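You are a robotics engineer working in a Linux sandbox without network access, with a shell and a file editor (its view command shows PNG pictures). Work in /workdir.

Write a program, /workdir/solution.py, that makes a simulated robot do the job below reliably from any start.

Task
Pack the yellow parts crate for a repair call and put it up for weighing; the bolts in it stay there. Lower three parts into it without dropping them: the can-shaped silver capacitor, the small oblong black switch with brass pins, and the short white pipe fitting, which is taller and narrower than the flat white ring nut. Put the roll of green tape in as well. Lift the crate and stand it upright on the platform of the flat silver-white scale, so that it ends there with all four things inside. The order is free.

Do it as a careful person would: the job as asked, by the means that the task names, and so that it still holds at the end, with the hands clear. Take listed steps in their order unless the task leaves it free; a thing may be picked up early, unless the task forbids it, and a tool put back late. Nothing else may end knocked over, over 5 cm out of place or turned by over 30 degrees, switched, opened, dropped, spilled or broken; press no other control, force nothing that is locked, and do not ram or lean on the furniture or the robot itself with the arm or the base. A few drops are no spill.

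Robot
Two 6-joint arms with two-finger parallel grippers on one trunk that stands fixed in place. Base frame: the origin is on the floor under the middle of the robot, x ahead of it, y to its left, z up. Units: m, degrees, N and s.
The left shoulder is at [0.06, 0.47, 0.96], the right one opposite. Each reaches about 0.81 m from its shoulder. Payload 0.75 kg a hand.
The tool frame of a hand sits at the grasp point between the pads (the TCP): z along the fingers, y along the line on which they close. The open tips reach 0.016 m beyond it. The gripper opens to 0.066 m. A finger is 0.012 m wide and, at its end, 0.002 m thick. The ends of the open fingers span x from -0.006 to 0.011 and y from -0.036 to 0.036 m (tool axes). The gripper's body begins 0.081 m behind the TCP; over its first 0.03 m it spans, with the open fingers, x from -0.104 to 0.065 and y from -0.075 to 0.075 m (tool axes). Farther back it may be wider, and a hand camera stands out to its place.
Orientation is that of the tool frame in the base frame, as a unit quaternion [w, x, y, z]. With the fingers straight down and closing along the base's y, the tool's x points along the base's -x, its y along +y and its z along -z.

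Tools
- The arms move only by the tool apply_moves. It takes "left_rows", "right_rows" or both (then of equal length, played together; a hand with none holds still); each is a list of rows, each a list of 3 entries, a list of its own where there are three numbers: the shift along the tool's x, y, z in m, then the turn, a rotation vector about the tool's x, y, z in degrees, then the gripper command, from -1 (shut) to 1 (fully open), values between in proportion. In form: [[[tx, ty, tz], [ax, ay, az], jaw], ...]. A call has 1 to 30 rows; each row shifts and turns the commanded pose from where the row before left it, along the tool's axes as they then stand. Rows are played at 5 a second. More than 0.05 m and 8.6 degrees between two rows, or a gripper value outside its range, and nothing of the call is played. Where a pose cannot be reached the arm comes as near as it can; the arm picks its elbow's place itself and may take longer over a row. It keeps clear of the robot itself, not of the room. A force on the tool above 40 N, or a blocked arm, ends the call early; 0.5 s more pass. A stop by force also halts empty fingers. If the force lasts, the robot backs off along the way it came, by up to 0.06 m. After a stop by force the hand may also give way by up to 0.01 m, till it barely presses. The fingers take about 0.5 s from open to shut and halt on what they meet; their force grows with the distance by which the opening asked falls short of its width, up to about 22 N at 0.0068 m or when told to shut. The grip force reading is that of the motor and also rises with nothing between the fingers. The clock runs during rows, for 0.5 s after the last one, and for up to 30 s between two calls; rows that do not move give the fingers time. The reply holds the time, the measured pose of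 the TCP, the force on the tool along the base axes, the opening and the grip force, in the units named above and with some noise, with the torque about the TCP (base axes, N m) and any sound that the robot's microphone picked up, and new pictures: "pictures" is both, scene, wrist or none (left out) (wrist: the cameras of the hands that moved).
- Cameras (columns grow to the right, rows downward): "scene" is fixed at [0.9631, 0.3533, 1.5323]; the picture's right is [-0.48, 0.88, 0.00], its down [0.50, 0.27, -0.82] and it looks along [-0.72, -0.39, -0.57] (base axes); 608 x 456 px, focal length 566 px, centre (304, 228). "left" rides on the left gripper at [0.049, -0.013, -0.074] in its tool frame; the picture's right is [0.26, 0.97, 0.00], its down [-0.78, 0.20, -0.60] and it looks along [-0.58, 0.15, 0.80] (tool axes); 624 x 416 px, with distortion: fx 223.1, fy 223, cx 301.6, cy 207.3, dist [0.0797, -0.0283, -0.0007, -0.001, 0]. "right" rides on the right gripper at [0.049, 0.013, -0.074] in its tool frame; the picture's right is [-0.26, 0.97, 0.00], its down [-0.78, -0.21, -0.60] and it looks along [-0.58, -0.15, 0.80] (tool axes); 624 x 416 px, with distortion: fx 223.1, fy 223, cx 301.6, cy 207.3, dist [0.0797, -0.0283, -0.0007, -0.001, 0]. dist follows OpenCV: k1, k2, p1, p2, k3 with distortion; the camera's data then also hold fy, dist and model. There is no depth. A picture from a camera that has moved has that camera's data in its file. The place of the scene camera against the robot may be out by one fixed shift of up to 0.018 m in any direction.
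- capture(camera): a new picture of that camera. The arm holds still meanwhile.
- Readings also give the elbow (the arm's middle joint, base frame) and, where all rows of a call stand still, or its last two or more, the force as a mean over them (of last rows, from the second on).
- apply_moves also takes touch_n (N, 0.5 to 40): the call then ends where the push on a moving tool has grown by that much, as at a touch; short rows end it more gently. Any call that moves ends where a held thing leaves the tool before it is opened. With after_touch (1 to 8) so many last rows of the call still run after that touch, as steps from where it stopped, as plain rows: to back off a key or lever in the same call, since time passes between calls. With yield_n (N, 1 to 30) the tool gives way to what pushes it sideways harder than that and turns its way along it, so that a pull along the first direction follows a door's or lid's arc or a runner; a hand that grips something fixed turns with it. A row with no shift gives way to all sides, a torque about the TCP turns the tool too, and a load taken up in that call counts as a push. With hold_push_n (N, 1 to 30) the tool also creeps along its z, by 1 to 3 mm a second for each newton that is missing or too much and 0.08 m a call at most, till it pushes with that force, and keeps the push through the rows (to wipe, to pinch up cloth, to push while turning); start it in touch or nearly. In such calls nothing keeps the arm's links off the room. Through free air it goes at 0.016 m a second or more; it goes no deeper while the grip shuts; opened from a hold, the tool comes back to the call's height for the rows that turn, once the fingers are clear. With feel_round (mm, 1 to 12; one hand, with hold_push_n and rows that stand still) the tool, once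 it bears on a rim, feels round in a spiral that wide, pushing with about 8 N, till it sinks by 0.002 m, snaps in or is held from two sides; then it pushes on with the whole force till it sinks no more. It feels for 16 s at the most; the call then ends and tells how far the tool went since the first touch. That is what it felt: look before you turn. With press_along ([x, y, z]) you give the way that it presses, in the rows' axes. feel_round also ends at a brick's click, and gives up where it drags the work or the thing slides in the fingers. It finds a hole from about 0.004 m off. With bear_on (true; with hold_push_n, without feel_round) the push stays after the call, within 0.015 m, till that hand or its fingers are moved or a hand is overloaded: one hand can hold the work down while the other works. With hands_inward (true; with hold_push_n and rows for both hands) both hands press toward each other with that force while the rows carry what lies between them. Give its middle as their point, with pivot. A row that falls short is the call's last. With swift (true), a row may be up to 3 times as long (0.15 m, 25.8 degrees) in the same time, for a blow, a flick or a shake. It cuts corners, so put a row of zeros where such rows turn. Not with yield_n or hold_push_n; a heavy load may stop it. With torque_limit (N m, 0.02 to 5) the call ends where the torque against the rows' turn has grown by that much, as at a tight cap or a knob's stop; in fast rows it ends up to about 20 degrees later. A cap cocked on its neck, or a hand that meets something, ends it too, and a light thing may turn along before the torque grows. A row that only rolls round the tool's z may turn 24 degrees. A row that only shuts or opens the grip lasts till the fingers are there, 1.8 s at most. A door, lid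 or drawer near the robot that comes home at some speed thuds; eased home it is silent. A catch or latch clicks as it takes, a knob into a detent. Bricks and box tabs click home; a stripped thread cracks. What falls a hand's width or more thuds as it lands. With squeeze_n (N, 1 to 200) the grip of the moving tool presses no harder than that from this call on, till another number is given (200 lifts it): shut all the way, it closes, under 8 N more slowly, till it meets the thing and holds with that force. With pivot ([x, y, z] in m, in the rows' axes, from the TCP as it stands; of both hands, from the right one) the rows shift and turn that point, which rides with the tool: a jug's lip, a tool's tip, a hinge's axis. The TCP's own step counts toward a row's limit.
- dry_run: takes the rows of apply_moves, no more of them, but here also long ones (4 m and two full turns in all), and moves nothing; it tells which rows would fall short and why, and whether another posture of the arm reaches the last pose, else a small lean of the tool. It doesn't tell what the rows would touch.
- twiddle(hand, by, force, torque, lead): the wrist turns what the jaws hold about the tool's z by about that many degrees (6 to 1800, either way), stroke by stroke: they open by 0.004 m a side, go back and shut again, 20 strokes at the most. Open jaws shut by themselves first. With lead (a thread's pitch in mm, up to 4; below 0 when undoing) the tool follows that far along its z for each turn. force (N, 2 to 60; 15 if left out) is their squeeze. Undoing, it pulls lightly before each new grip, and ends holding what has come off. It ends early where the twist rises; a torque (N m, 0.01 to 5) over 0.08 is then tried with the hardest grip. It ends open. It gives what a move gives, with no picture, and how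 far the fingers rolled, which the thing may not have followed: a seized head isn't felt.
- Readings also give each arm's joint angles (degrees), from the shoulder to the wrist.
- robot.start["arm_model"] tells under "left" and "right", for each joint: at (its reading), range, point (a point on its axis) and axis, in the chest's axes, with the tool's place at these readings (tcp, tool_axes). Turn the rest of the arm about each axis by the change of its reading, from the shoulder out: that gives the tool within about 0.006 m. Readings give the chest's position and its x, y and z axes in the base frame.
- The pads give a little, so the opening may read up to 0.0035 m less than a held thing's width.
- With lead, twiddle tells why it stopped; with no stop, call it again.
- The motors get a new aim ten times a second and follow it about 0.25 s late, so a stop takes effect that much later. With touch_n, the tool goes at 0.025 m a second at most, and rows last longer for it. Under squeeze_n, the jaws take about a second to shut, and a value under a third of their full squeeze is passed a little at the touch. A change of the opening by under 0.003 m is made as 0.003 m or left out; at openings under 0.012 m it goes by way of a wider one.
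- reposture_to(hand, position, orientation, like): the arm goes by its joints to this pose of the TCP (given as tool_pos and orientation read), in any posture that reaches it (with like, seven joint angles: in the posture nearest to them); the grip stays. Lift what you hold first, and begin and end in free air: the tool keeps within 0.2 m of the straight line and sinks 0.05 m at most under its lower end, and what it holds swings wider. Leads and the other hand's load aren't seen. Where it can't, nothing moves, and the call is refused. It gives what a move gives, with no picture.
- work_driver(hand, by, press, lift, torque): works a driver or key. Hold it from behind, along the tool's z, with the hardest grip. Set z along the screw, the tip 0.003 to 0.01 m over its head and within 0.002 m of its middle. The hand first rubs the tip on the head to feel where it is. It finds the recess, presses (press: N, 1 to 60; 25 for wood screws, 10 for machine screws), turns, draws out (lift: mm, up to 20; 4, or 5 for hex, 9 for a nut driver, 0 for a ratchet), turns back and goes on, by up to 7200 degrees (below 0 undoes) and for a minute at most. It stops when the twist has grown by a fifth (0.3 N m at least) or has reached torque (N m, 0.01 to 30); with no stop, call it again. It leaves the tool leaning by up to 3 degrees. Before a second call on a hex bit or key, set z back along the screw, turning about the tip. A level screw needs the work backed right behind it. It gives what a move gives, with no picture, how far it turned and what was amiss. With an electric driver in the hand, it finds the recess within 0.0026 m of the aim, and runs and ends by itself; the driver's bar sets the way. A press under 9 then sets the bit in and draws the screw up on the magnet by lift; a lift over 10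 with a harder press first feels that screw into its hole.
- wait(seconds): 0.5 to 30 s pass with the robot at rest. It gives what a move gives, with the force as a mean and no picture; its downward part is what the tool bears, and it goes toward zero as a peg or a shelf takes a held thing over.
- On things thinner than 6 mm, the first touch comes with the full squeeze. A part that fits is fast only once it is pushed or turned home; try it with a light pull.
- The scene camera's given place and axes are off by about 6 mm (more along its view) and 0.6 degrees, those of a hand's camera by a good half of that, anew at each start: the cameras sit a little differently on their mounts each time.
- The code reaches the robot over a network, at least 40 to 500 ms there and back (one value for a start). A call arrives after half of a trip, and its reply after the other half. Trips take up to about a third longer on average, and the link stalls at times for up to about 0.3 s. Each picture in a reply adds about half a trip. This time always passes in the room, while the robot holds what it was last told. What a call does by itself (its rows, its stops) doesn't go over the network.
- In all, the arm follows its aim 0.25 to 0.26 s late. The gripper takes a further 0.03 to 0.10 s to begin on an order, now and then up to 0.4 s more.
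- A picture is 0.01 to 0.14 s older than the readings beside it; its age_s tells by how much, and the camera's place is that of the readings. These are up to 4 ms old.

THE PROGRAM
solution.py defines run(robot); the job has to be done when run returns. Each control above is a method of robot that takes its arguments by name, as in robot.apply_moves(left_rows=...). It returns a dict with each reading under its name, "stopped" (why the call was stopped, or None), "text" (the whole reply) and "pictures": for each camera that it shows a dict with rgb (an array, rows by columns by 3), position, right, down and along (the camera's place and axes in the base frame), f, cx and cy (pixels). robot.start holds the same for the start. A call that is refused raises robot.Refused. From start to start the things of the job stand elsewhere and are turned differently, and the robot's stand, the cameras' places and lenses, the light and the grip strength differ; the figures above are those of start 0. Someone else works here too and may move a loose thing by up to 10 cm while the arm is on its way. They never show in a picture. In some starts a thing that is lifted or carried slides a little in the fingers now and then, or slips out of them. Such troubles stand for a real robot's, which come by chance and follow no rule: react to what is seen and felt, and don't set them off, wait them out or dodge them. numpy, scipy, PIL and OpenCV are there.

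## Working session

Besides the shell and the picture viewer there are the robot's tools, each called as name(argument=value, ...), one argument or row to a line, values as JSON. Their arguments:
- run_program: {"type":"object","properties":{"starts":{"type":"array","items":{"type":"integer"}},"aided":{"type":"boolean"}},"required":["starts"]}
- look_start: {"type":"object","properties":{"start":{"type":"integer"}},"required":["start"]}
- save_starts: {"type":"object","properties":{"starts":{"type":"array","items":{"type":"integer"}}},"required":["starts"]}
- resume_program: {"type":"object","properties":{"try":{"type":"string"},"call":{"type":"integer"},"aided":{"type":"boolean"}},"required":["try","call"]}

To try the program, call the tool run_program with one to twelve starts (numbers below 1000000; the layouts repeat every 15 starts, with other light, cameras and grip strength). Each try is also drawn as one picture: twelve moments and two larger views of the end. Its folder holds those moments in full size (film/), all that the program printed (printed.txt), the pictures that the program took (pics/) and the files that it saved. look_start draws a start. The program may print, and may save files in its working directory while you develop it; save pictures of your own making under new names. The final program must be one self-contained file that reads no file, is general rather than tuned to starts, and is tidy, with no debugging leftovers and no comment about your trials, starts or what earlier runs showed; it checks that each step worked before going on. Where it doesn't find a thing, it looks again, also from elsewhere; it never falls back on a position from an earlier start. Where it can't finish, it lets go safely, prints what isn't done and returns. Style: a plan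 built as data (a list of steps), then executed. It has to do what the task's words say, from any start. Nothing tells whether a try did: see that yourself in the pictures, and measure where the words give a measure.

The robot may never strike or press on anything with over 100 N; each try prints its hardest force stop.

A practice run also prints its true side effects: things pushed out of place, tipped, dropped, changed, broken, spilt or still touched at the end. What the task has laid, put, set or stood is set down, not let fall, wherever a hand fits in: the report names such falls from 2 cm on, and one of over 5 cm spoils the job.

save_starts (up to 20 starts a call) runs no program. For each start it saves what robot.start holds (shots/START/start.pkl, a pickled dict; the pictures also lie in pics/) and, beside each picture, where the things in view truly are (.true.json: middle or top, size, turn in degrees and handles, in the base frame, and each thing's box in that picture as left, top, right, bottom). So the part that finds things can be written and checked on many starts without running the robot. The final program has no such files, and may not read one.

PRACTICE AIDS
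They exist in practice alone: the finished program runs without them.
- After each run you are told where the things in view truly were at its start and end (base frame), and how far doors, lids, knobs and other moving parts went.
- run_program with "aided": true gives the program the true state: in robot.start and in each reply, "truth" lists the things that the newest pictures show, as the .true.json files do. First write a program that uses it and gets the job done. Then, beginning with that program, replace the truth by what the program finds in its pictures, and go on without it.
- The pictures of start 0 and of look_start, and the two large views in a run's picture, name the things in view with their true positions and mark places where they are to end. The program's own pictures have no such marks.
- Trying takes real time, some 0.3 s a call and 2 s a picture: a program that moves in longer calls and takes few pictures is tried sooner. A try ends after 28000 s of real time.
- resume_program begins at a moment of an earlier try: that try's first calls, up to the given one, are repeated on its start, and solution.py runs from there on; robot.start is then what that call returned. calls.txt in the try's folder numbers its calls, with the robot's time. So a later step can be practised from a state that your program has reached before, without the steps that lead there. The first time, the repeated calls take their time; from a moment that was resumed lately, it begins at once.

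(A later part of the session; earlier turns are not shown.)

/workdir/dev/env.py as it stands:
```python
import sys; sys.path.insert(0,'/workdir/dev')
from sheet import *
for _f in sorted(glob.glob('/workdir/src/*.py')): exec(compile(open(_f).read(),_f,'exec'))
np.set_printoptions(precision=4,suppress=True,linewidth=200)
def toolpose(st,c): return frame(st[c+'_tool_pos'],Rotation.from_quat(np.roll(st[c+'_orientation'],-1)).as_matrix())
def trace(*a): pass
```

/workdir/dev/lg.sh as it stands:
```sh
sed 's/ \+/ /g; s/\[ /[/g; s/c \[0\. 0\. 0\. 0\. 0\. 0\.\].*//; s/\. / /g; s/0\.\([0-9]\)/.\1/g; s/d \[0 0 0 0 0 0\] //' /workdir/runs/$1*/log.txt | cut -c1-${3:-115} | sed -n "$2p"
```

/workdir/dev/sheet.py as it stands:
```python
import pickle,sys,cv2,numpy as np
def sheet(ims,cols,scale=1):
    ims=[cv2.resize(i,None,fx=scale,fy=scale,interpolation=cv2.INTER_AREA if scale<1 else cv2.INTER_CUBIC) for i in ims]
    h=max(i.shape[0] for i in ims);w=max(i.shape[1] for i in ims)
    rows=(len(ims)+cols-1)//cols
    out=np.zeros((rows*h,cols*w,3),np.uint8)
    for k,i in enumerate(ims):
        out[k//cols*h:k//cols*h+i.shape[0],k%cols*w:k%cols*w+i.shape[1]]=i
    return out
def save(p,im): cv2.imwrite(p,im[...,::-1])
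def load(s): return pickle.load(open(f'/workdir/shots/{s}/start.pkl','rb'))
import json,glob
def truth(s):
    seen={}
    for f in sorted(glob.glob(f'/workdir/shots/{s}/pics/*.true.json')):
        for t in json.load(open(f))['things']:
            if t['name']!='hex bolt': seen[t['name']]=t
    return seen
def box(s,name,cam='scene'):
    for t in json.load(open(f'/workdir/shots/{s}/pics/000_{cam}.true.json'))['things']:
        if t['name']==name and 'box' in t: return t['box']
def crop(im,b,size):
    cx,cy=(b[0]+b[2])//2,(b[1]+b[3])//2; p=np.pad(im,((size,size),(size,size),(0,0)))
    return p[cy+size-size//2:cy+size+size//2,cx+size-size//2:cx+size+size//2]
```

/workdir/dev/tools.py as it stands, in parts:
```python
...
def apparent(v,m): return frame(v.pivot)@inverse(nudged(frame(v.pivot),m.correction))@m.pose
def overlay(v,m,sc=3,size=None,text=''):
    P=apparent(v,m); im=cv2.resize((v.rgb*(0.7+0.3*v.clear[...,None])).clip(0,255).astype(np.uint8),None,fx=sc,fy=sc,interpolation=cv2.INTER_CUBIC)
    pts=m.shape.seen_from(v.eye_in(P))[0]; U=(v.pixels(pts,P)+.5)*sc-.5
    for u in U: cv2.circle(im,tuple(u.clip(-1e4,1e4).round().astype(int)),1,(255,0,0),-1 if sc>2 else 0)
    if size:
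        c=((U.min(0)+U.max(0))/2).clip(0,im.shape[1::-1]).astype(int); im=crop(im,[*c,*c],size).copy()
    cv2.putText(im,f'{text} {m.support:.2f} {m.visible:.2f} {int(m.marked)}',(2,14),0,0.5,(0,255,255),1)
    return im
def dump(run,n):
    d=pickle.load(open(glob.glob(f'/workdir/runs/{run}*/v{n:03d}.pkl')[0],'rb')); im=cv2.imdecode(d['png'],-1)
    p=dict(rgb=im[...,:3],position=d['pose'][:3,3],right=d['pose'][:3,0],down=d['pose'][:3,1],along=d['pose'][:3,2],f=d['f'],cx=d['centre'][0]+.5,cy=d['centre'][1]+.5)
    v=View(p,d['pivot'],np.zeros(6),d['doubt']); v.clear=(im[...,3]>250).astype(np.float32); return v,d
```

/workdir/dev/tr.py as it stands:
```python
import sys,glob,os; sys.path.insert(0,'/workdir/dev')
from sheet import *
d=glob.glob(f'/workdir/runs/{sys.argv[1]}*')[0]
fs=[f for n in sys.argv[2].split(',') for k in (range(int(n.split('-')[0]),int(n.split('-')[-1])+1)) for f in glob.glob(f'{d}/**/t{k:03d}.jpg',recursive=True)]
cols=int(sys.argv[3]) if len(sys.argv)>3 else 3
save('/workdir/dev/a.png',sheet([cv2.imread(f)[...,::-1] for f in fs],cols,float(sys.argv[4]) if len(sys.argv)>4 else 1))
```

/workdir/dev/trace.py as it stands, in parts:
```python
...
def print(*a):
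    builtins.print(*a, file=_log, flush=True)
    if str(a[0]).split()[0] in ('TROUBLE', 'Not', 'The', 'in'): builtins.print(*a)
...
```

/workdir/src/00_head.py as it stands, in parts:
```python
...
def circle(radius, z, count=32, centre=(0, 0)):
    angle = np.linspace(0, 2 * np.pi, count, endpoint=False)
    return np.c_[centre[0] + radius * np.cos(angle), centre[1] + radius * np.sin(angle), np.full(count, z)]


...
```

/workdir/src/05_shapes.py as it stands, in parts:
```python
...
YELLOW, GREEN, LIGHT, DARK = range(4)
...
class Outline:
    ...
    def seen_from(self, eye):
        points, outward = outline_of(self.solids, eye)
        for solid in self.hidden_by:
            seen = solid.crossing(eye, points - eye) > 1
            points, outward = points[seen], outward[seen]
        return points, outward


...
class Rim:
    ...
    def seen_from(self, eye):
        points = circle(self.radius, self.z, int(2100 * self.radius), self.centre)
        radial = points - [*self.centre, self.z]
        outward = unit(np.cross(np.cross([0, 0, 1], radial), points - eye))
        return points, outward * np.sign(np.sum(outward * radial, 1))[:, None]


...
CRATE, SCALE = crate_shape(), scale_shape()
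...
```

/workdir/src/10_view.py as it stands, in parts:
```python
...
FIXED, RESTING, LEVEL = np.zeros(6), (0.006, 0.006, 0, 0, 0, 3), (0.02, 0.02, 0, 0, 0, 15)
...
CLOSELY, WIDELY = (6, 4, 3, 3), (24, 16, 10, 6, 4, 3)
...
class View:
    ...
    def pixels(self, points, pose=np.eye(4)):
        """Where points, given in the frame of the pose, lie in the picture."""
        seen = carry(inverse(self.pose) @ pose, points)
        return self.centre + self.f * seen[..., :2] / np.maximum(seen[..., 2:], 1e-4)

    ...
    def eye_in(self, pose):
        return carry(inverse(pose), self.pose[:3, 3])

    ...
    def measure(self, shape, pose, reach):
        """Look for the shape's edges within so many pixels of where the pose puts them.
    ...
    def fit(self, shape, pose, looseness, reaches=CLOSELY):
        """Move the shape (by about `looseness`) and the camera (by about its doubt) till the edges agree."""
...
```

```bash
cd /workdir; sh dev/lg.sh 014_start22 '1,/put the capacitor/' 125; python3 dev/tr.py 014_start22 4,5,23,24,25,35,37,43,53 3
```

```text
 1 mount .99/1.00/1 [.301 .473 1.173] -180 d [0 4 5 0 0 0] 
 2 mount 1.00/1.00/1 [.266 -.116 1.174] 180 d [-1 -1 2 0 0 0] 
STEP find the crate
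 3 large .93/1.00/1 [.376 -.053 .86 ] 0 d [] c [-2.5 .8 -6.3 -0 -.1 -0 ] e [0 0 0 0 0 0.]
 4 first .74/.52/1 [.367 -.063 .86 ] 1 d [-9 -9 0 0 0 1] c [.6 1.2 3.1 2.2 -.3 .3] e [0 0 0 0 0 0.]
 5 first .79/.67/1 [.366 -.069 .86 ] 0 d [-1 -7 0 0 0 -1] c [.7 4.6 -.3 -.7 -1.7 1.5] e [0 0 0 0 0 0.]
 6 tie .92/1.00/1 [.366 -.069 .86 ] 0 c [-8.3 -10 -1.3 -0 .1 .4] e [-2.5 .8 -6.3 -0 -.1 -0 ]
STEP look over the bench
 7 tape .98/1.00/1 [.337 -.373 .86 ] 1 d [] 
 8 fitting .83/1.00/1 [.519 -.264 .86 ] 2 d [] 
 9 capacitor .61/1.00/1 [.404 .264 .86 ] 69 d [] 
 10 switch .90/1.00/1 [.52 .251 .86 ] 179 d [] 
STEP find the scale
 11 large .93/1.00/1 [.553 -.057 .86 ] 1 d [] 
STEP put the switch into the crate
 12 switch .82/1.00/1 [.523 .26 .86 ] -180 d [3 9 0 0 0 1] c [-0 .1 -4.6 -.3 .2 -0 ] e [.6 1.2 3.1 2.2 -.3 .3]
 13 capacitor none
grasp switch left 11.6
 14 aim .82/.99/1 [.521 .259 .86 ] -179 d [-2 -1 0 0 0 0] c [-0 -0 .2 .8 .1 -0 ] e [.5 1.3 -1.4 1.9 -.1 .3]
gap switch .0271 [0 -.9 -2.7]
put 1.6 [10 -13 18.]
 15 watch .94/.94/1 [.367 -.069 .86 ] 0 
 16 held .58/.72/1 [.372 -.089 1.04 ] 179 d [-1 -2 0 -1 0 1] 
 17 crate .83/.17/1 [.367 -.069 .86 ] 0 c [-1.5 -.5 9.1 .2 .8 -.1] e [.5 1.3 -1.3 2.7 .1 .3]
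down [2.5 -2.8 3.1]
 18 crate .97/.45/1 [.367 -.069 .86 ] 0 c [.5 3.1 .4 -1.1 .7 -1.1] e [-1 .8 7.9 2.9 .9 .1]
 19 inside .78/1.00/1 [.376 -.071 .877] -179 d [-2 14 -4 5 1 3] c [.1 .4 -1 .3 -0 -0 ] e [-.4 3.8 8.2 1.8 1.6 -1 ]
noted switch 0 14 [.009 -.001 .017]
STEP put the tape into the crate
 20 tape 1.00/1.00/1 [.334 -.357 .86 ] 0 d [-2 15 0 0 0 -1] c [.1 -0 -.2 0 .8 -0 ] e [.7 4.6 -.3 -.7 -1.7 1.5]
grasp tape right 5.8
 21 aim .97/.88/1 [.33 -.359 .86 ] 2 d [-4 -1 0 0 0 2] c [.1 -0 1.4 .3 1.1 -0 ] e [.7 4.6 -.5 -.7 -.9 1.5]
gap tape .013 [.1 .6 .2]
put 6.0 [22 -74 14.]
 22 watch .99/.93/1 [.367 -.07 .86 ] 0 
 23 held .95/.52/1 [.391 -.135 1.025] -1 d [1 2 0 0 0 1] 
 24 crate .77/.31/1 [.367 -.07 .86 ] 0 c [-3.2 -8.8 1.6 -.5 0 .2] e [.8 4.6 .9 -.4 .2 1.4]
down [-.9 2.8 6.2]
 25 crate .78/.25/1 [.367 -.07 .86 ] 0 c [-1.6 2 -1.7 -2.2 -1.6 -1.6] e [-2.4 -4.2 11.5 -.9 .2 1.6]
 26 inside 1.00/1.00/1 [.391 -.144 .877] 0 d [1 -6 -1 -6 -6 2] c [.1 0 -1 .1 .1 0 ] e [-3.9 -2.2 9.8 -3 -1.4 0 ]
noted tape 0 6 [.024 -.074 .017]
STEP put the capacitor into the crate
```

View /workdir/dev/a.png

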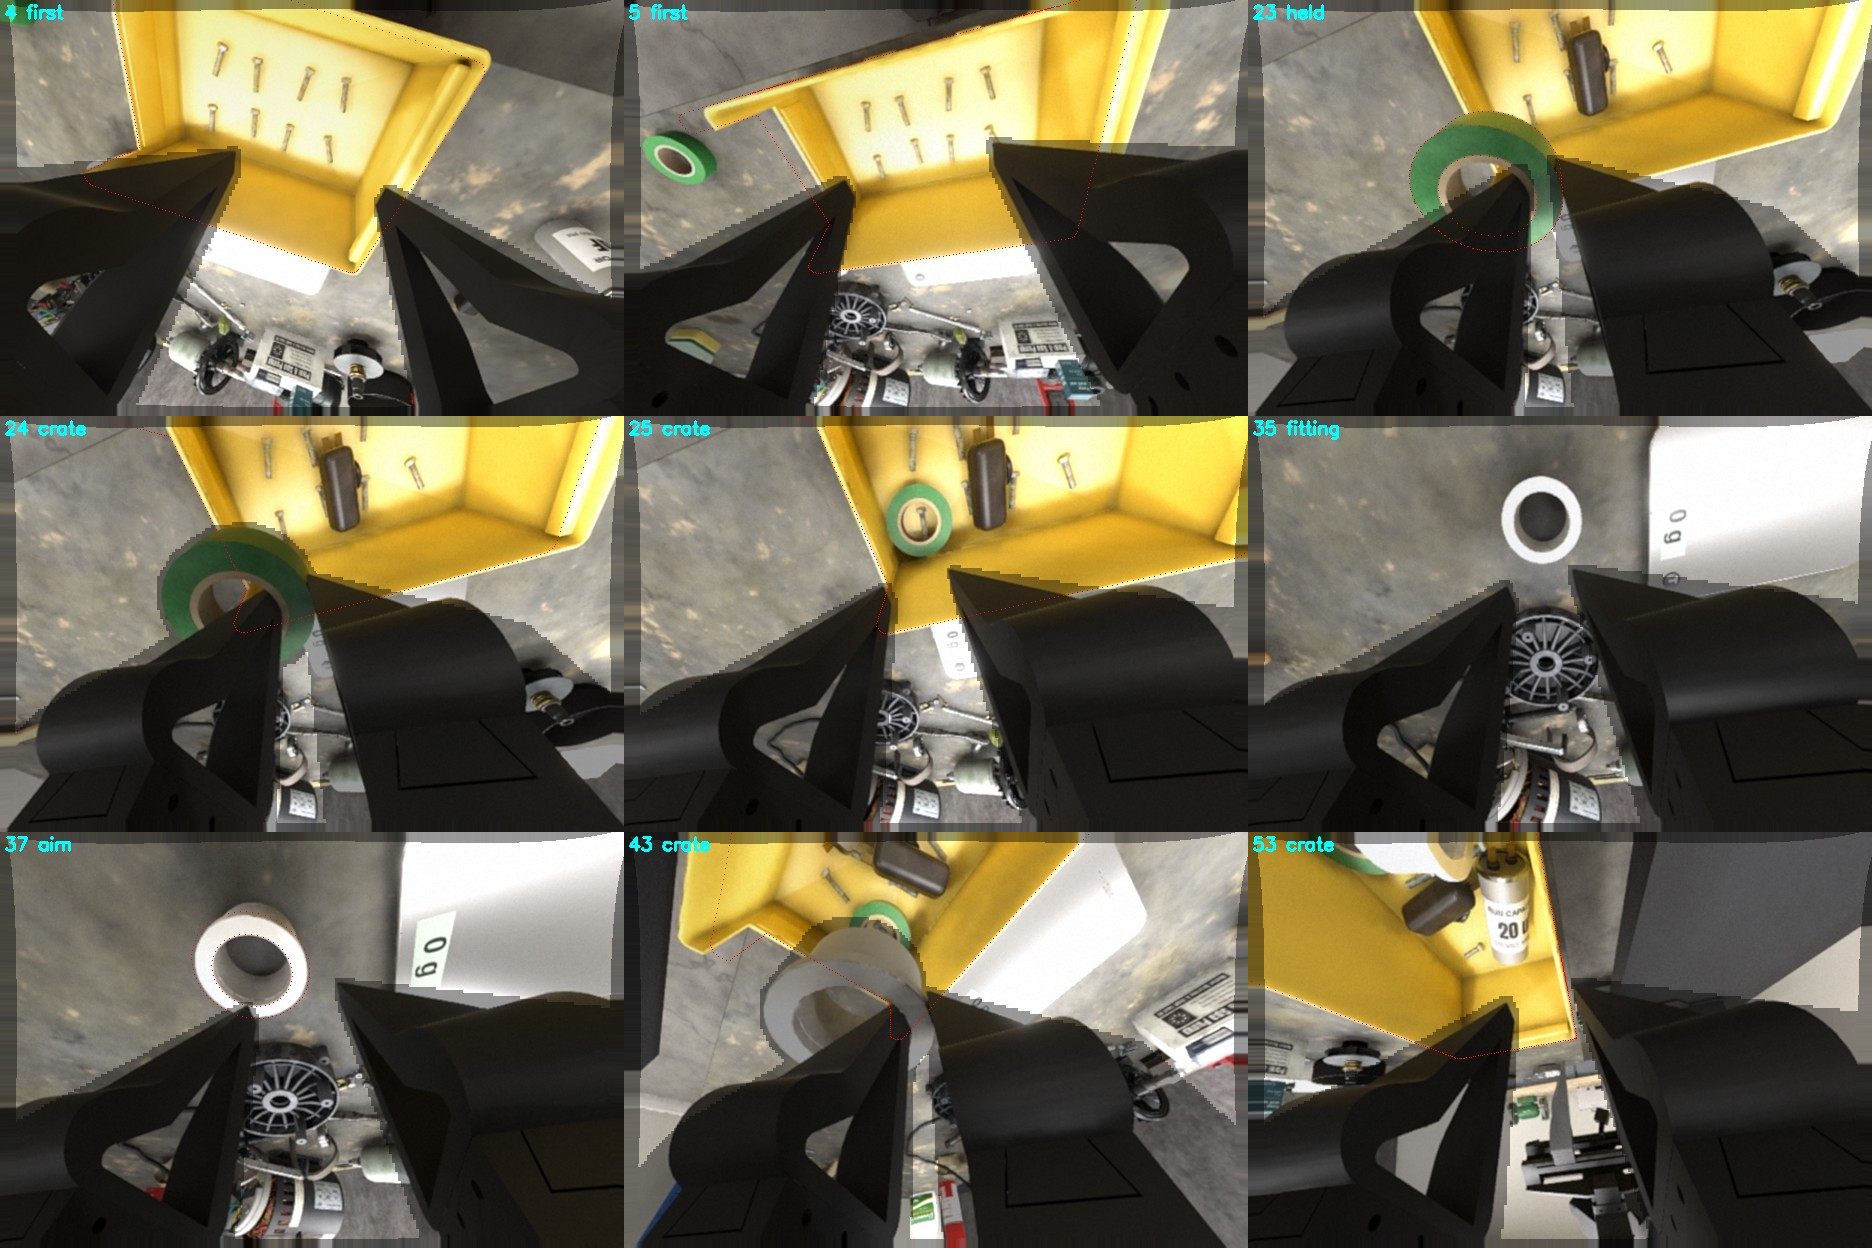

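```bash
cd /workdir/dev; cat > t23.py <<'E'
from tools import *
v,d=dump('014_start22',24)
print(v.rgb[60,570:612:2].astype(int).tolist()); print(v.tones[60,570:612:2,0].round(1))
v2,d=dump('014_start22',5)
print(v2.rgb[40,485:540:2].astype(int).tolist()); print(v2.tones[40,485:540:2,0].round(1))
print(v2.rgb[140,150:185:2].astype(int).tolist()); print(v2.tones[140,150:185:2,0].round(1))
def show(v): return np.vstack([v.rgb.clip(0,255).astype(np.uint8)[:280],np.repeat((v.tones[:280,:,:1]*60+20).clip(0,255).astype(np.uint8),3,2)])
save('a.png',sheet([show(v),show(v2),show(dump('014_start22',4)[0])],3))
E
OPENBLAS_NUM_THREADS=1 python3 t23.py
```

```text
[[255, 243, 91], [254, 251, 100], [255, 253, 106], [254, 252, 114], [254, 254, 149], [255, 255, 204], [255, 255, 246], [255, 254, 253], [254, 254, 251], [255, 255, 234], [255, 255, 215], [254, 254, 190], [255, 254, 150], [252, 253, 116], [253, 254, 119], [253, 253, 130], [254, 255, 145], [255, 254, 152], [255, 253, 156], [255, 255, 167], [251, 250, 182]]
[3.3 3.1 3.  2.8 2.1 1.  0.2 0.  0.1 0.4 0.8 1.3 2.1 2.7 2.7 2.5 2.2 2.1 2.  1.8 1.4]
[[240, 191, 58], [234, 184, 53], [251, 201, 61], [254, 213, 69], [254, 218, 73], [253, 222, 79], [254, 230, 87], [252, 236, 98], [255, 252, 141], [254, 254, 189], [254, 254, 220], [254, 254, 214], [253, 253, 192], [255, 255, 180], [254, 254, 161], [255, 255, 143], [251, 239, 108], [251, 227, 87], [254, 237, 96], [255, 248, 112], [253, 252, 119], [254, 254, 128], [254, 254, 142], [253, 254, 165], [255, 255, 201], [252, 252, 203], [181, 173, 141], [169, 161, 148]]
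[3.2 3.2 3.4 3.5 3.5 3.5 3.3 3.  2.3 1.3 0.7 0.8 1.2 1.5 1.9 2.3 2.9 3.3 3.1 2.9 2.7 2.5 2.2 1.7 1.1 1.  0.8 0.4]
[[157, 151, 135], [160, 153, 140], [161, 154, 141], [157, 150, 137], [158, 150, 137], [160, 154, 140], [161, 155, 141], [160, 153, 137], [170, 163, 142], [228, 225, 203], [245, 232, 186], [225, 194, 96], [241, 214, 107], [245, 218, 109], [231, 192, 68], [240, 192, 62], [230, 179, 45], [228, 174, 39]]
[0.4 0.4 0.4 0.4 0.4 0.4 0.4 0.5 0.5 0.6 1.2 2.5 2.7 2.8 3.1 3.2 3.2 3.2]
```

View /workdir/dev/a.png

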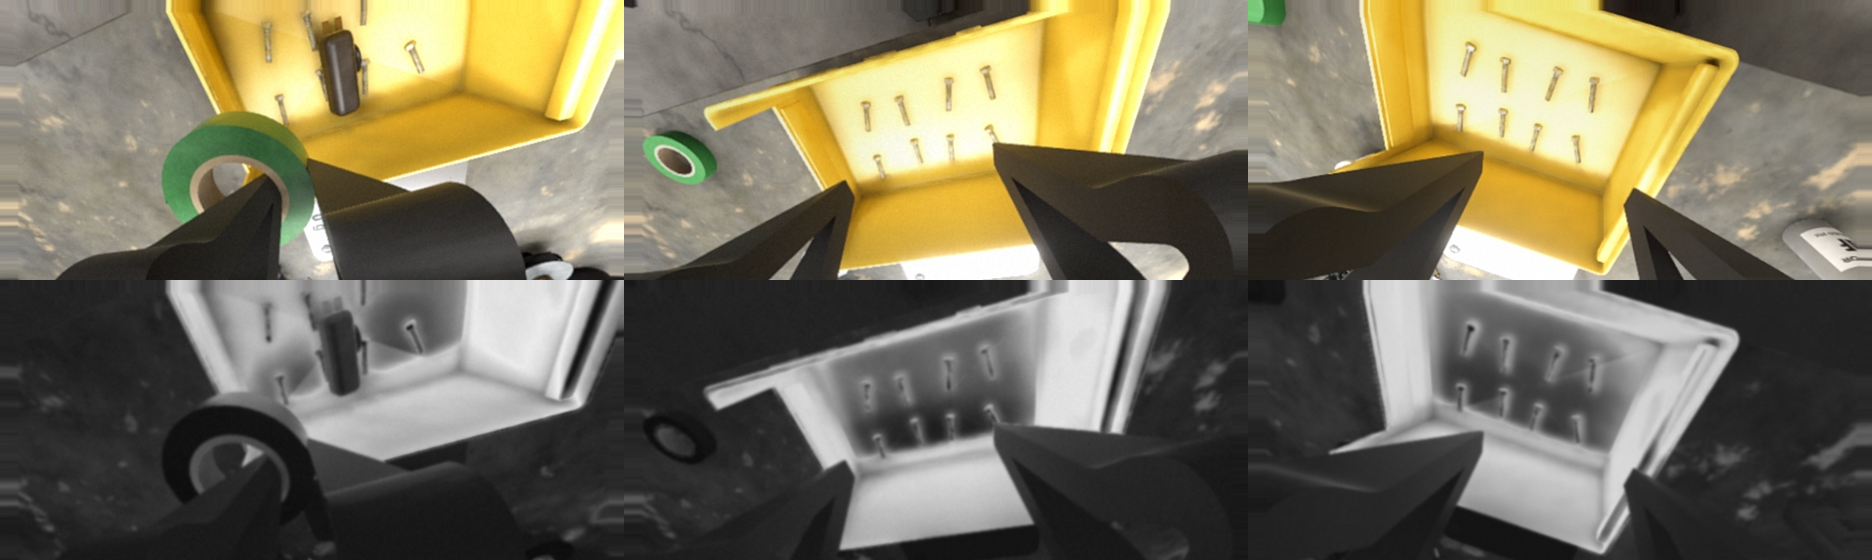

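```bash
cd /workdir/dev; cat > t24.py <<'E'
from tools import *
K=np.array([1e3,1e3,1e3,1,1,1])
def variant(rgb,boost,close,top):
    red, green, blue = np.moveaxis(np.maximum(cv2.GaussianBlur(rgb,(0,0),.6), 0), -1, 0)
    glare=np.clip((np.minimum(red,green)-225)/25,0,1)
    y=np.minimum((np.minimum(red, 1.15 * green) - blue) / 50*(1+boost*glare),top).astype(np.float32)
    if close: y=y+glare*(cv2.morphologyEx(y,cv2.MORPH_CLOSE,np.ones((close,close),np.uint8))-y)
    return y
VAR=[(0,0,9),(2,0,3),(2,11,3),(3,11,2.5),(3,15,2)]
res={}
runs=sorted(glob.glob('/workdir/runs/01[34]_*'))[int(sys.argv[1])::2]
for r in runs:
    r=r.split('/')[-1]
    for l in open(f'/workdir/runs/{r}/log.txt'):
        w=l.split()
        if len(w)>2 and w[0].isdigit() and w[1] in('first','crate','tie'):
            v,d=dump(r+'/',int(w[0]))
            loose,reach={'first':(LEVEL,(40,*WIDELY)),'crate':(FIXED,WIDELY[1:]),'tie':(FIXED,WIDELY)}[w[1]]
            row=[]
            for var in VAR:
                v.tones[...,YELLOW]=variant(v.rgb,*var); m=v.fit(CRATE,d['expected'],loose,reach)
                row.append([m.support,m.visible,*((v.error+m.correction)*K)])
            res[(r,int(w[0]),w[1])]=np.array(row)
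pickle.dump(res,open(f'r{sys.argv[1]}.pkl','wb'))
E
export OPENBLAS_NUM_THREADS=1; python3 t24.py 0 & python3 t24.py 1; wait; python3 - <<'E'
import pickle,numpy as np
np.set_printoptions(precision=2,suppress=True,linewidth=200)
R={**pickle.load(open('r0.pkl','rb')),**pickle.load(open('r1.pkl','rb'))}
for t in ('first','crate','tie'):
    A=np.array([v for k,v in R.items() if k[2]==t]); print(t,len(A),'mean',A[:,:,0].mean(0),'q10',np.quantile(A[:,:,0],.1,axis=0),'min',A[:,:,0].min(0),'rms c',np.sqrt((A[:,:,2:5]**2).sum(2).mean(0)))
for k,v in R.items():
    if v[:,0].min()<.7 or np.ptp(v[:,2:5],axis=0).max()>4: print(k[0][4:],k[1],k[2],v[:,0],v[0,2:5].round(),v[3,2:5].round())
E
```

```text
Traceback (most recent call last):
  File "/workdir/dev/t24.py", line 17, in <module>
    v,d=dump(r+'/',int(w[0]))
        ~~~~^^^^^^^^^^^^^^^^^
  File "/workdir/dev/tools.py", line 19, in dump
    d=pickle.load(open(glob.glob(f'/workdir/runs/{run}*/v{n:03d}.pkl')[0],'rb')); im=cv2.imdecode(d['png'],-1)
                       ~~~~~~~~~~~~~~~~~~~~~~~~~~~~~~~~~~~~~~~~~~~~~~~^^^
IndexError: list index out of range
Traceback (most recent call last):
  File "/workdir/dev/t24.py", line 17, in <module>
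    v,d=dump(r+'/',int(w[0]))
        ~~~~^^^^^^^^^^^^^^^^^
  File "/workdir/dev/tools.py", line 19, in dump
    d=pickle.load(open(glob.glob(f'/workdir/runs/{run}*/v{n:03d}.pkl')[0],'rb')); im=cv2.imdecode(d['png'],-1)
                       ~~~~~~~~~~~~~~~~~~~~~~~~~~~~~~~~~~~~~~~~~~~~~~~^^^
IndexError: list index out of range
Traceback (most recent call last):
  File "<stdin>", line 3, in <module>
FileNotFoundError: [Errno 2] No such file or directory: 'r0.pkl'
```

```bash
cd /workdir/dev; sed -i "s|dump(r+'/',|dump(r,|" t24.py; sed -i 's|runs/{run}\*/v|runs/{run}/v|' tools.py
cat > t24b.py <<'E'
import pickle,numpy as np
np.set_printoptions(precision=2,suppress=True,linewidth=200)
R={**pickle.load(open('r0.pkl','rb')),**pickle.load(open('r1.pkl','rb'))}
for t in ('first','crate','tie'):
    A=np.array([v for k,v in R.items() if k[2]==t]); print(t,len(A),'mean',A[:,:,0].mean(0),'q10',np.quantile(A[:,:,0],.1,axis=0),'min',A[:,:,0].min(0),'rms c',np.sqrt((A[:,:,2:5]**2).sum(2).mean(0)))
for k,v in R.items():
    if v[:,0].min()<.65 or np.ptp(v[:,2:5],axis=0).max()>5: print(k[0][4:],k[1],k[2],v[:,0],v[0,2:5].round(),v[3,2:5].round())
E
export OPENBLAS_NUM_THREADS=1; python3 t24.py 0 & python3 t24.py 1; wait; python3 t24b.py
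```

```text
first 24 mean [0.82 0.87 0.88 0.87 0.89] q10 [0.65 0.63 0.66 0.67 0.76] min [0.58 0.5  0.51 0.52 0.64] rms c [3.76 2.53 2.3  2.38 2.42]
crate 129 mean [0.87 0.9  0.9  0.9  0.9 ] q10 [0.75 0.75 0.75 0.75 0.75] min [0.46 0.47 0.47 0.47 0.47] rms c [6.1  6.2  6.18 5.95 5.84]
tie 12 mean [0.97 0.98 0.98 0.98 0.97] q10 [0.93 0.97 0.97 0.97 0.96] min [0.92 0.92 0.92 0.93 0.87] rms c [13.23 13.98 13.98 13.86 14.04]
start17 5 first [0.64 0.61 0.61 0.63 0.64] [-0.  0.  4.] [-0.  0.  2.]
start17 6 tie [0.99 0.99 0.99 0.99 0.99] [6. 4. 2.] [5. 2. 1.]
start17 46 crate [0.74 0.77 0.77 0.79 0.8 ] [-2.  9. 14.] [ 4.  8. 14.]
start4 4 first [0.72 0.99 0.99 0.97 0.93] [ 0. -0.  9.] [ 0. -1.  2.]
start4 49 crate [0.74 0.77 0.74 0.7  0.7 ] [ 1. -2.  3.] [ 1. -1.  2.]
start10 16 crate [0.76 0.93 0.93 0.92 0.9 ] [ 5. -2.  4.] [ 4.  4. -0.]
start10 45 crate [0.89 0.83 0.83 0.88 0.89] [ 0. -5. -4.] [-0. -4. -4.]
start13 5 first [0.68 0.69 0.93 0.9  0.9 ] [1. 0. 8.] [ 0. -0. -3.]
start13 33 crate [0.64 0.63 0.63 0.63 0.62] [-1. -2. -2.] [-1. -1. -3.]
start13 40 crate [0.46 0.61 0.61 0.61 0.64] [-10.   4.  -1.] [-1.  2. -7.]
start13 41 crate [0.65 0.79 0.74 0.76 0.78] [ 2.  6. -3.] [ 7.  3. -6.]
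start13 47 crate [0.89 0.79 0.79 0.84 0.76] [1. 4. 8.] [1. 6. 7.]
start20 5 first [0.58 0.5  0.51 0.52 0.64] [ 0.  0. -1.] [ 0.  0. -3.]
start24 6 tie [0.92 0.92 0.92 0.93 0.87] [ 3. -4. -3.] [ 2. -3. -4.]
start24 54 crate [0.92 0.68 0.66 0.92 0.92] [ 1. -2. -9.] [ 0. -1. -9.]
start23 6 tie [0.97 0.97 0.97 0.97 0.98] [-14.  10.   6.] [-14.   9.   3.]
start11 32 crate [0.91 0.98 0.99 0.96 0.95] [-1. -2.  8.] [ 1. -1.  2.]
start14 4 first [0.69 0.61 0.61 0.6  0.75] [-0. -0.  3.] [-0. -0.  1.]
start14 6 tie [0.97 0.99 0.99 0.99 0.99] [-11.   9.   2.] [-17.  10.   5.]
start22 4 first [0.59 0.99 0.99 0.99 0.99] [0. 0. 8.] [ 1.  1. -1.]
start22 6 tie [0.92 0.99 0.99 0.99 0.98] [ -8. -10.  -1.] [ -5. -11.  -1.]
start22 17 crate [0.83 0.95 0.95 0.93 0.95] [-2. -1.  9.] [ 5. -6. -1.]
start22 18 crate [0.98 0.86 0.79 0.68 0.7 ] [1. 3. 0.] [ 0. -3. -4.]
start22 24 crate [0.77 0.73 0.65 0.64 0.69] [-3. -9. 11.] [ -0. -11.   4.]
start22 40 crate [0.89 0.73 0.98 0.96 0.95] [-5. -0.  5.] [ 2. -3. -7.]
start22 43 crate [0.48 0.47 0.47 0.47 0.47] [4. 2. 1.] [ 2.  3. -0.]
start22 44 crate [0.46 0.73 0.73 0.7  0.72] [-3. -2. -5.] [-1. -4. -6.]
start27 6 tie [0.99 0.99 0.99 0.99 0.99] [ 6. 11. -0.] [ 7. 12.  1.]
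start27 25 crate [0.76 0.66 0.63 0.63 0.63] [-1. -4.  1.] [-1. -5.  0.]
start27 38 crate [0.86 0.78 1.   1.   1.  ] [2. 2. 3.] [ 2. -7. -2.]
start27 52 crate [0.6  0.6  0.6  0.6  0.61] [  2. -10.  -5.] [ 2. -9. -6.]
```

```bash
cd /workdir/dev; cat > t25.py <<'E'
from tools import *
exec(open('t24.py').read().split('VAR=')[0])
ims=[]
for r,n,tag in [('014_start20',5,'first'),('013_start17',5,'first'),('014_start14',4,'first'),('014_start22',18,'crate'),('014_start22',24,'crate'),('014_start22',43,'crate'),('014_start13',33,'crate'),('014_start27',25,'crate'),('014_start27',52,'crate')]:
    v,d=dump(r,n); loose,reach={'first':(LEVEL,(40,*WIDELY)),'crate':(FIXED,WIDELY[1:])}[tag]
    v.tones[...,YELLOW]=variant(v.rgb,3,13,2.2); m=v.fit(CRATE,d['expected'],loose,reach)
    im=overlay(v,m,1,None,f'{r} {n}'); im=v.rgb.clip(0,255).astype(np.uint8).copy(); P=apparent(v,m)
    pts,tg,nm,_,_=v.measure(CRATE,P,3); ok=np.abs(np.sum((v.pixels(pts,P)-tg)*nm,1))<1.3
    for u in v.pixels(CRATE.seen_from(v.eye_in(P))[0],P): cv2.circle(im,tuple(u.clip(-1e4,1e4).round().astype(int)),1,(255,0,0),-1)
    for u in v.pixels(pts[ok],P): cv2.circle(im,tuple(u.round().astype(int)),1,(0,0,255),-1)
    cv2.putText(im,f'{r} {n} {m.support:.2f}',(4,400),0,.6,(0,255,255),2); ims.append(im)
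save('a.png',sheet(ims,3))
E
OPENBLAS_NUM_THREADS=1 python3 t25.py
```

```text
(no output)
```

View /workdir/dev/a.png

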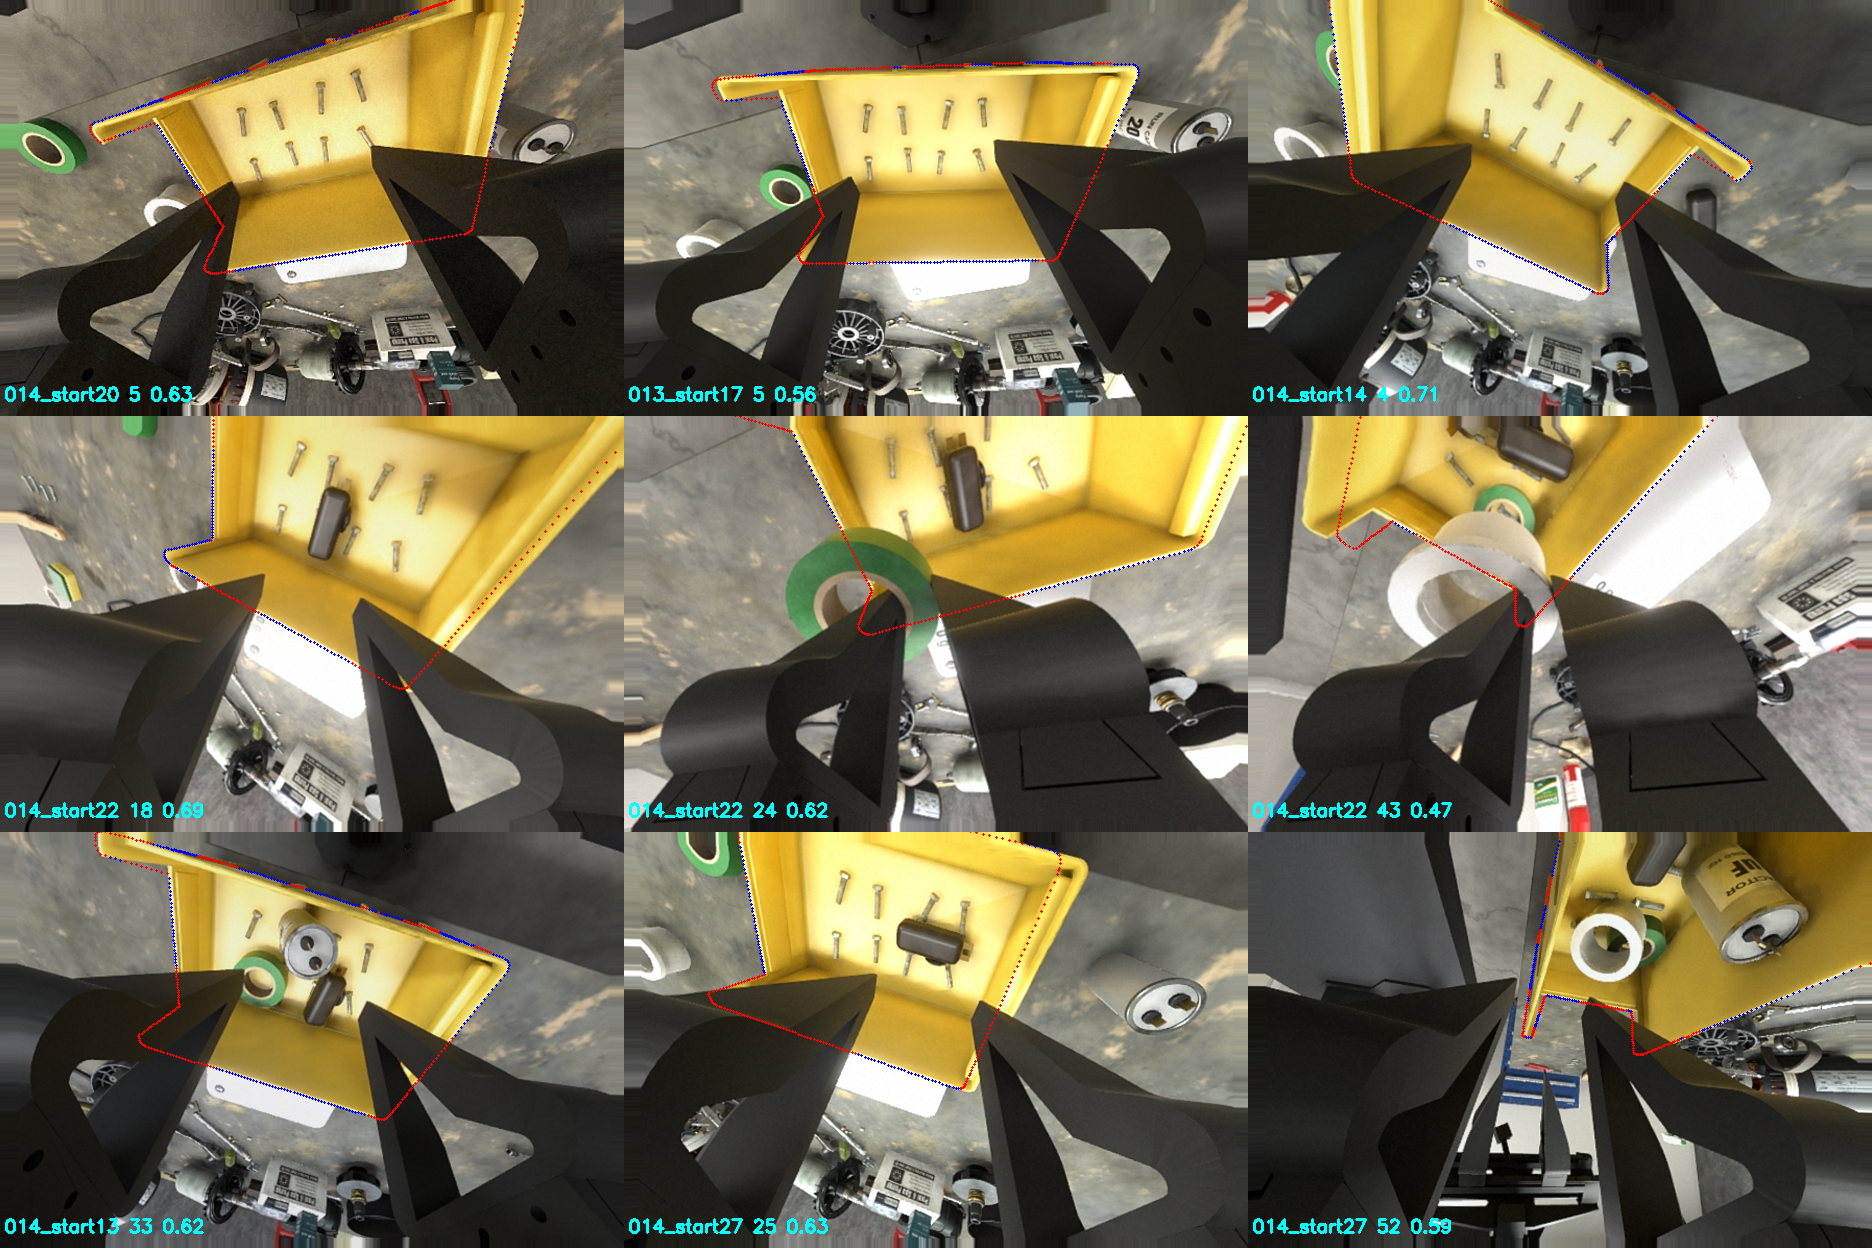

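```bash
cd /workdir/dev; python3 - <<'E'
s=open('t24.py').read()
s=s.replace("VAR=[(0,0,9),(2,0,3),(2,11,3),(3,11,2.5),(3,15,2)]","VAR=[WIDELY[1:],WIDELY,(40,*WIDELY),(60,40,*WIDELY)]")
s=s.replace("v.tones[...,YELLOW]=variant(v.rgb,*var); m=v.fit(CRATE,d['expected'],loose,reach)","m=v.fit(CRATE,d['expected'],loose,var)")
s=s.replace("            row=[]\n","            row=[]; v.tones[...,YELLOW]=variant(v.rgb,3,15,2)\n")
open('t26.py','w').write(s)
E
export OPENBLAS_NUM_THREADS=1; python3 t26.py 0 & python3 t26.py 1; wait; python3 t24b.py
```

```text
first 24 mean [0.81 0.88 0.89 0.89] q10 [0.6  0.75 0.76 0.76] min [0.34 0.64 0.64 0.64] rms c [2.97 2.86 2.42 2.42]
crate 129 mean [0.9  0.91 0.92 0.92] q10 [0.75 0.77 0.78 0.78] min [0.47 0.6  0.6  0.6 ] rms c [5.84 6.21 6.5  6.49]
tie 12 mean [0.97 0.97 0.97 0.97] q10 [0.96 0.96 0.96 0.96] min [0.87 0.87 0.87 0.87] rms c [14.05 14.04 14.05 14.04]
start17 5 first [0.63 0.64 0.64 0.64] [-0.  0.  1.] [-0.  0.  1.]
start4 4 first [0.57 0.93 0.93 0.93] [0. 0. 5.] [ 0. -1.  3.]
start13 33 crate [0.62 0.62 0.62 0.62] [-2. -1. -3.] [-2. -1. -3.]
start13 40 crate [0.64 0.78 0.78 0.78] [  1.   2. -10.] [  4.   2. -13.]
start13 48 crate [0.74 0.88 0.88 0.88] [ 4. -0. -1.] [  4.  -3. -10.]
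start20 4 first [0.34 0.9  0.91 0.91] [ 0. -0. -2.] [-0.  1. -5.]
start20 5 first [0.65 0.65 0.64 0.64] [-0.  0. -3.] [-0.  0. -3.]
start23 4 first [0.59 0.87 1.   0.99] [-0.  0. -9.] [ 0. -0. -5.]
start6 5 first [0.82 1.   0.99 1.  ] [-0. -1. -5.] [ 0. -1.  2.]
start14 50 crate [0.96 0.96 0.96 0.96] [2. 4. 8.] [ 1. -6. -2.]
start22 43 crate [0.47 0.92 0.92 0.91] [ 2.  3. -1.] [ 10.  -6. -16.]
start27 25 crate [0.63 0.64 0.98 0.98] [-1. -5.  0.] [ -2. -17.  -2.]
start27 39 crate [0.81 0.81 0.94 0.94] [-5. -7. -6.] [ -2. -13. -10.]
start27 52 crate [0.61 0.6  0.6  0.6 ] [ 1. -9. -6.] [ 1. -9. -6.]
```

```bash
cd /workdir; sh dev/lg.sh 014_start27 '3,/stand the crate/' 125 | grep -v watch; python3 dev/tr.py 014_start24 28,29,35,37 4
```

```text
STEP find the crate
 3 large 1.00/1.00/1 [.371 -.062 .86 ] 1 d [] c [-2.7 -.9 -5.8 .5 -.1 0 ] e [0 0 0 0 0 0.]
 4 first 1.00/.47/1 [.37 -.049 .86 ] 3 d [-1 14 0 0 0 2] c [.1 -.9 -2.4 2.4 -2.7 -.2] e [0 0 0 0 0 0.]
 5 first .84/.66/1 [.371 -.059 .86 ] 4 d [1 -10 0 0 0 0] c [-.3 .2 .2 .8 .4 -.4] e [0 0 0 0 0 0.]
 6 tie .99/1.00/1 [.371 -.059 .86 ] 4 c [6.1 1.7 -.3 .8 0 1.7] e [-2.7 -.9 -5.8 .5 -.1 0 ]
STEP look over the bench
 7 tape .98/1.00/1 [.348 -.272 .86 ] -1 d [] 
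 8 fitting .99/1.00/1 [.503 -.395 .86 ] 1 d [] 
 9 capacitor .58/1.00/1 [.338 .158 .86 ] 161 d [] 
 10 switch .87/1.00/1 [.556 .145 .86 ] -87 d [] 
STEP find the scale
 11 large 1.00/1.00/1 [.553 -.051 .86 ] 3 d [] 
STEP put the switch into the crate
 12 switch .87/1.00/1 [.573 .146 .86 ] -87 d [17 1 0 0 0 0] c [.1 -.3 -4 .9 .2 -0 ] e [.1 -.9 -2.4 2.4 -2.7 -.2]
grasp switch left 22.0
 13 aim .00/.90/1 [.573 .146 .86 ] -87 
TROUBLE put the switch into the crate: the switch is not where it was
 15 switch none
 16 switch .89/1.00/1 [.621 .147 .878] -85 d [48 1 18 0 0 2] c [-.3 .4 12.3 -1.3 -.5 -0 ] e [.1 -1.2 -6.4 3.3 -2.5 -.2]
grasp switch left 39.2
 17 aim .84/1.00/1 [.617 .148 .878] -84 d [-3 1 0 0 0 0] c [-.1 .1 7.9 .7 .3 -0 ] e [-.2 -.7 5.9 2.1 -3 -.2]
 18 aim .88/1.00/1 [.617 .149 .878] -85 d [0 1 0 0 0 0] c [.1 -0 2.1 1.2 .4 -0 ] e [-.2 -.6 13.8 2.7 -2.7 -.2]
gap switch .0272 [2.3 -3.1 2.3]
put 21.7 [12 44 26.]
 20 held .96/.55/1 [.384 -.018 1.049] 79 d [-3 5 -2 3 8 -2] 
 21 crate 1.00/.20/1 [.371 -.059 .86 ] 3 c [.6 4.6 -17.4 -.9 -.3 -0 ] e [-.2 -.6 15.8 3.9 -2.3 -.2]
put 23.0 [-7 54 25.]
 23 held 1.00/.57/1 [.365 -.02 1.055] 91 d [-1 -2 1 -2 4 -2] 
 24 crate .87/.24/1 [.371 -.059 .86 ] 3 c [.7 2.9 -1.3 -2.3 -.2 -.9] e [.5 4 -1.5 3 -2.6 -.3]
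down [-1.1 -2.4 -.5]
 25 crate .76/.40/1 [.371 -.059 .86 ] 3 c [-1.3 -4.2 1.1 -.4 .8 .5] e [1.1 6.8 -2.8 .7 -2.7 -1.2]
 26 inside .75/1.00/1 [.361 -.014 .873] 93 d [2 -4 -13 10 10 -3] c [.3 .2 .1 .1 -.2 -0 ] e [-.2 2.6 -1.7 .3 -1.9 -.7]
noted switch 0 7 [-.007 .045 .013]
STEP put the tape into the crate
 27 tape 1.00/1.00/1 [.337 -.264 .86 ] 0 d [-11 8 0 0 0 1] c [.1 0 -.4 -0 .4 -0 ] e [-.3 .2 .2 .8 .4 -.4]
grasp tape right 1.7
 28 aim .96/.87/1 [.335 -.26 .86 ] 1 d [-2 4 0 0 0 1] c [0 -0 .2 .1 1.2 -0 ] e [-.2 .3 -.2 .8 .8 -.4]
gap tape .0131 [.9 -1.1 -1.3]
put 1.4 [25 -52 13.]
 30 held .96/.53/1 [.399 -.108 1.025] -57 d [0 -2 0 -1 0 1] 
 31 crate .86/.30/1 [.371 -.059 .86 ] 3 c [4.1 -9.6 1.7 .7 .1 -.8] e [-.2 .3 0 .9 2 -.4]
down [-.3 -1.2 2.4]
 32 crate .85/.30/1 [.371 -.059 .86 ] 3 c [2.5 -.7 -.6 -.6 -.3 -.1] e [3.9 -9.3 1.7 1.6 2.1 -1.3]
 33 inside 1.00/1.00/1 [.398 -.115 .869] 0 d [0 -3 -7 -2 -1 58] c [-.3 .1 1 .1 .1 0 ] e [6.3 -1.1 1.1 1 1.8 -1.4]
noted tape 0 4 [.024 -.058 .009]
STEP put the capacitor into the crate
 34 capacitor .67/1.00/1 [.344 .164 .86 ] 160 d [6 6 0 0 0 -2] c [.1 -0 -4 1.1 .6 -0 ] e [-.2 2.6 -1.7 .3 -1.9 -.7]
grasp capacitor left 17.0
 35 aim .61/.93/1 [.34 .172 .86 ] 161 d [-4 7 0 0 0 1] c [-.4 -.1 8.4 1.7 -0 0 ] e [-.1 2.6 -5.7 1.4 -1.3 -.7]
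gap capacitor .0377 [1.3 -.5 0 ]
put 14.2 [44 40 4.]
 37 held .54/.82/1 [.398 -.024 1.03 ] 158 d [2 -2 -1 0 2 2] 
 38 crate .87/.24/1 [.371 -.059 .86 ] 3 c [1.7 2.4 2.6 -.1 -.4 .9] e [-.5 2.4 2.7 3.2 -1.3 -.7]
down [1.4 -.1 5.8]
 39 crate .93/.40/1 [.371 -.059 .86 ] 3 c [-4.8 -3.5 -3.2 -.3 0 -.5] e [1.2 4.8 5.3 3.1 -1.8 .2]
 40 inside .63/1.00/1 [.423 -.024 .879] -5 d [6 -5 9 5 -20 -175] c [-.8 1.8 -.3 .5 .2 -0 ] e [-3.5 1.3 2.1 2.8 -1.8 -.3]
noted capacitor 0 13 [.054 .032 .019]
STEP put the fitting into the crate
 41 fitting 1.00/1.00/1 [.489 -.406 .86 ] 1 d [-14 -11 0 0 0 0] c [.1 -.1 -2 .1 -0 -0 ] e [6.3 -1.1 1.1 1 1.8 -1.4]
grasp fitting right 11.4
 42 aim .99/.83/1 [.491 -.403 .86 ] 0 d [1 3 0 0 0 -1] c [-0 -.1 .7 .3 -.1 0 ] e [6.4 -1.1 -.9 1.1 1.8 -1.4]
gap fitting .0084 [-.2 -0 -1.1]
put 11.4 [4 -60 28.]
 44 held .84/.51/1 [.381 -.121 1.027] 5 d [2 -1 -5 1 -1 0] 
 45 crate .95/.34/1 [.371 -.059 .86 ] 3 c [-3 -3.8 1.2 0 .2 .3] e [6.4 -1.2 -.2 1.4 1.6 -1.4]
down [.3 -2.5 .1]
 46 crate .80/.35/1 [.371 -.059 .86 ] 3 c [0 2.3 .8 -.8 -.8 -.5] e [3.4 -14 1 1.4 1.8 -1.1]
 47 inside .93/1.00/1 [.377 -.11 .878] 2 d [-3 13 -11 -11 -23 -5] c [-.5 .3 -.4 .1 .1 0 ] e [3.4 -11.7 1.8 .6 1.1 -1.6]
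noted fitting 0 27 [.003 -.051 .018]
STEP stand the crate on the scale
```

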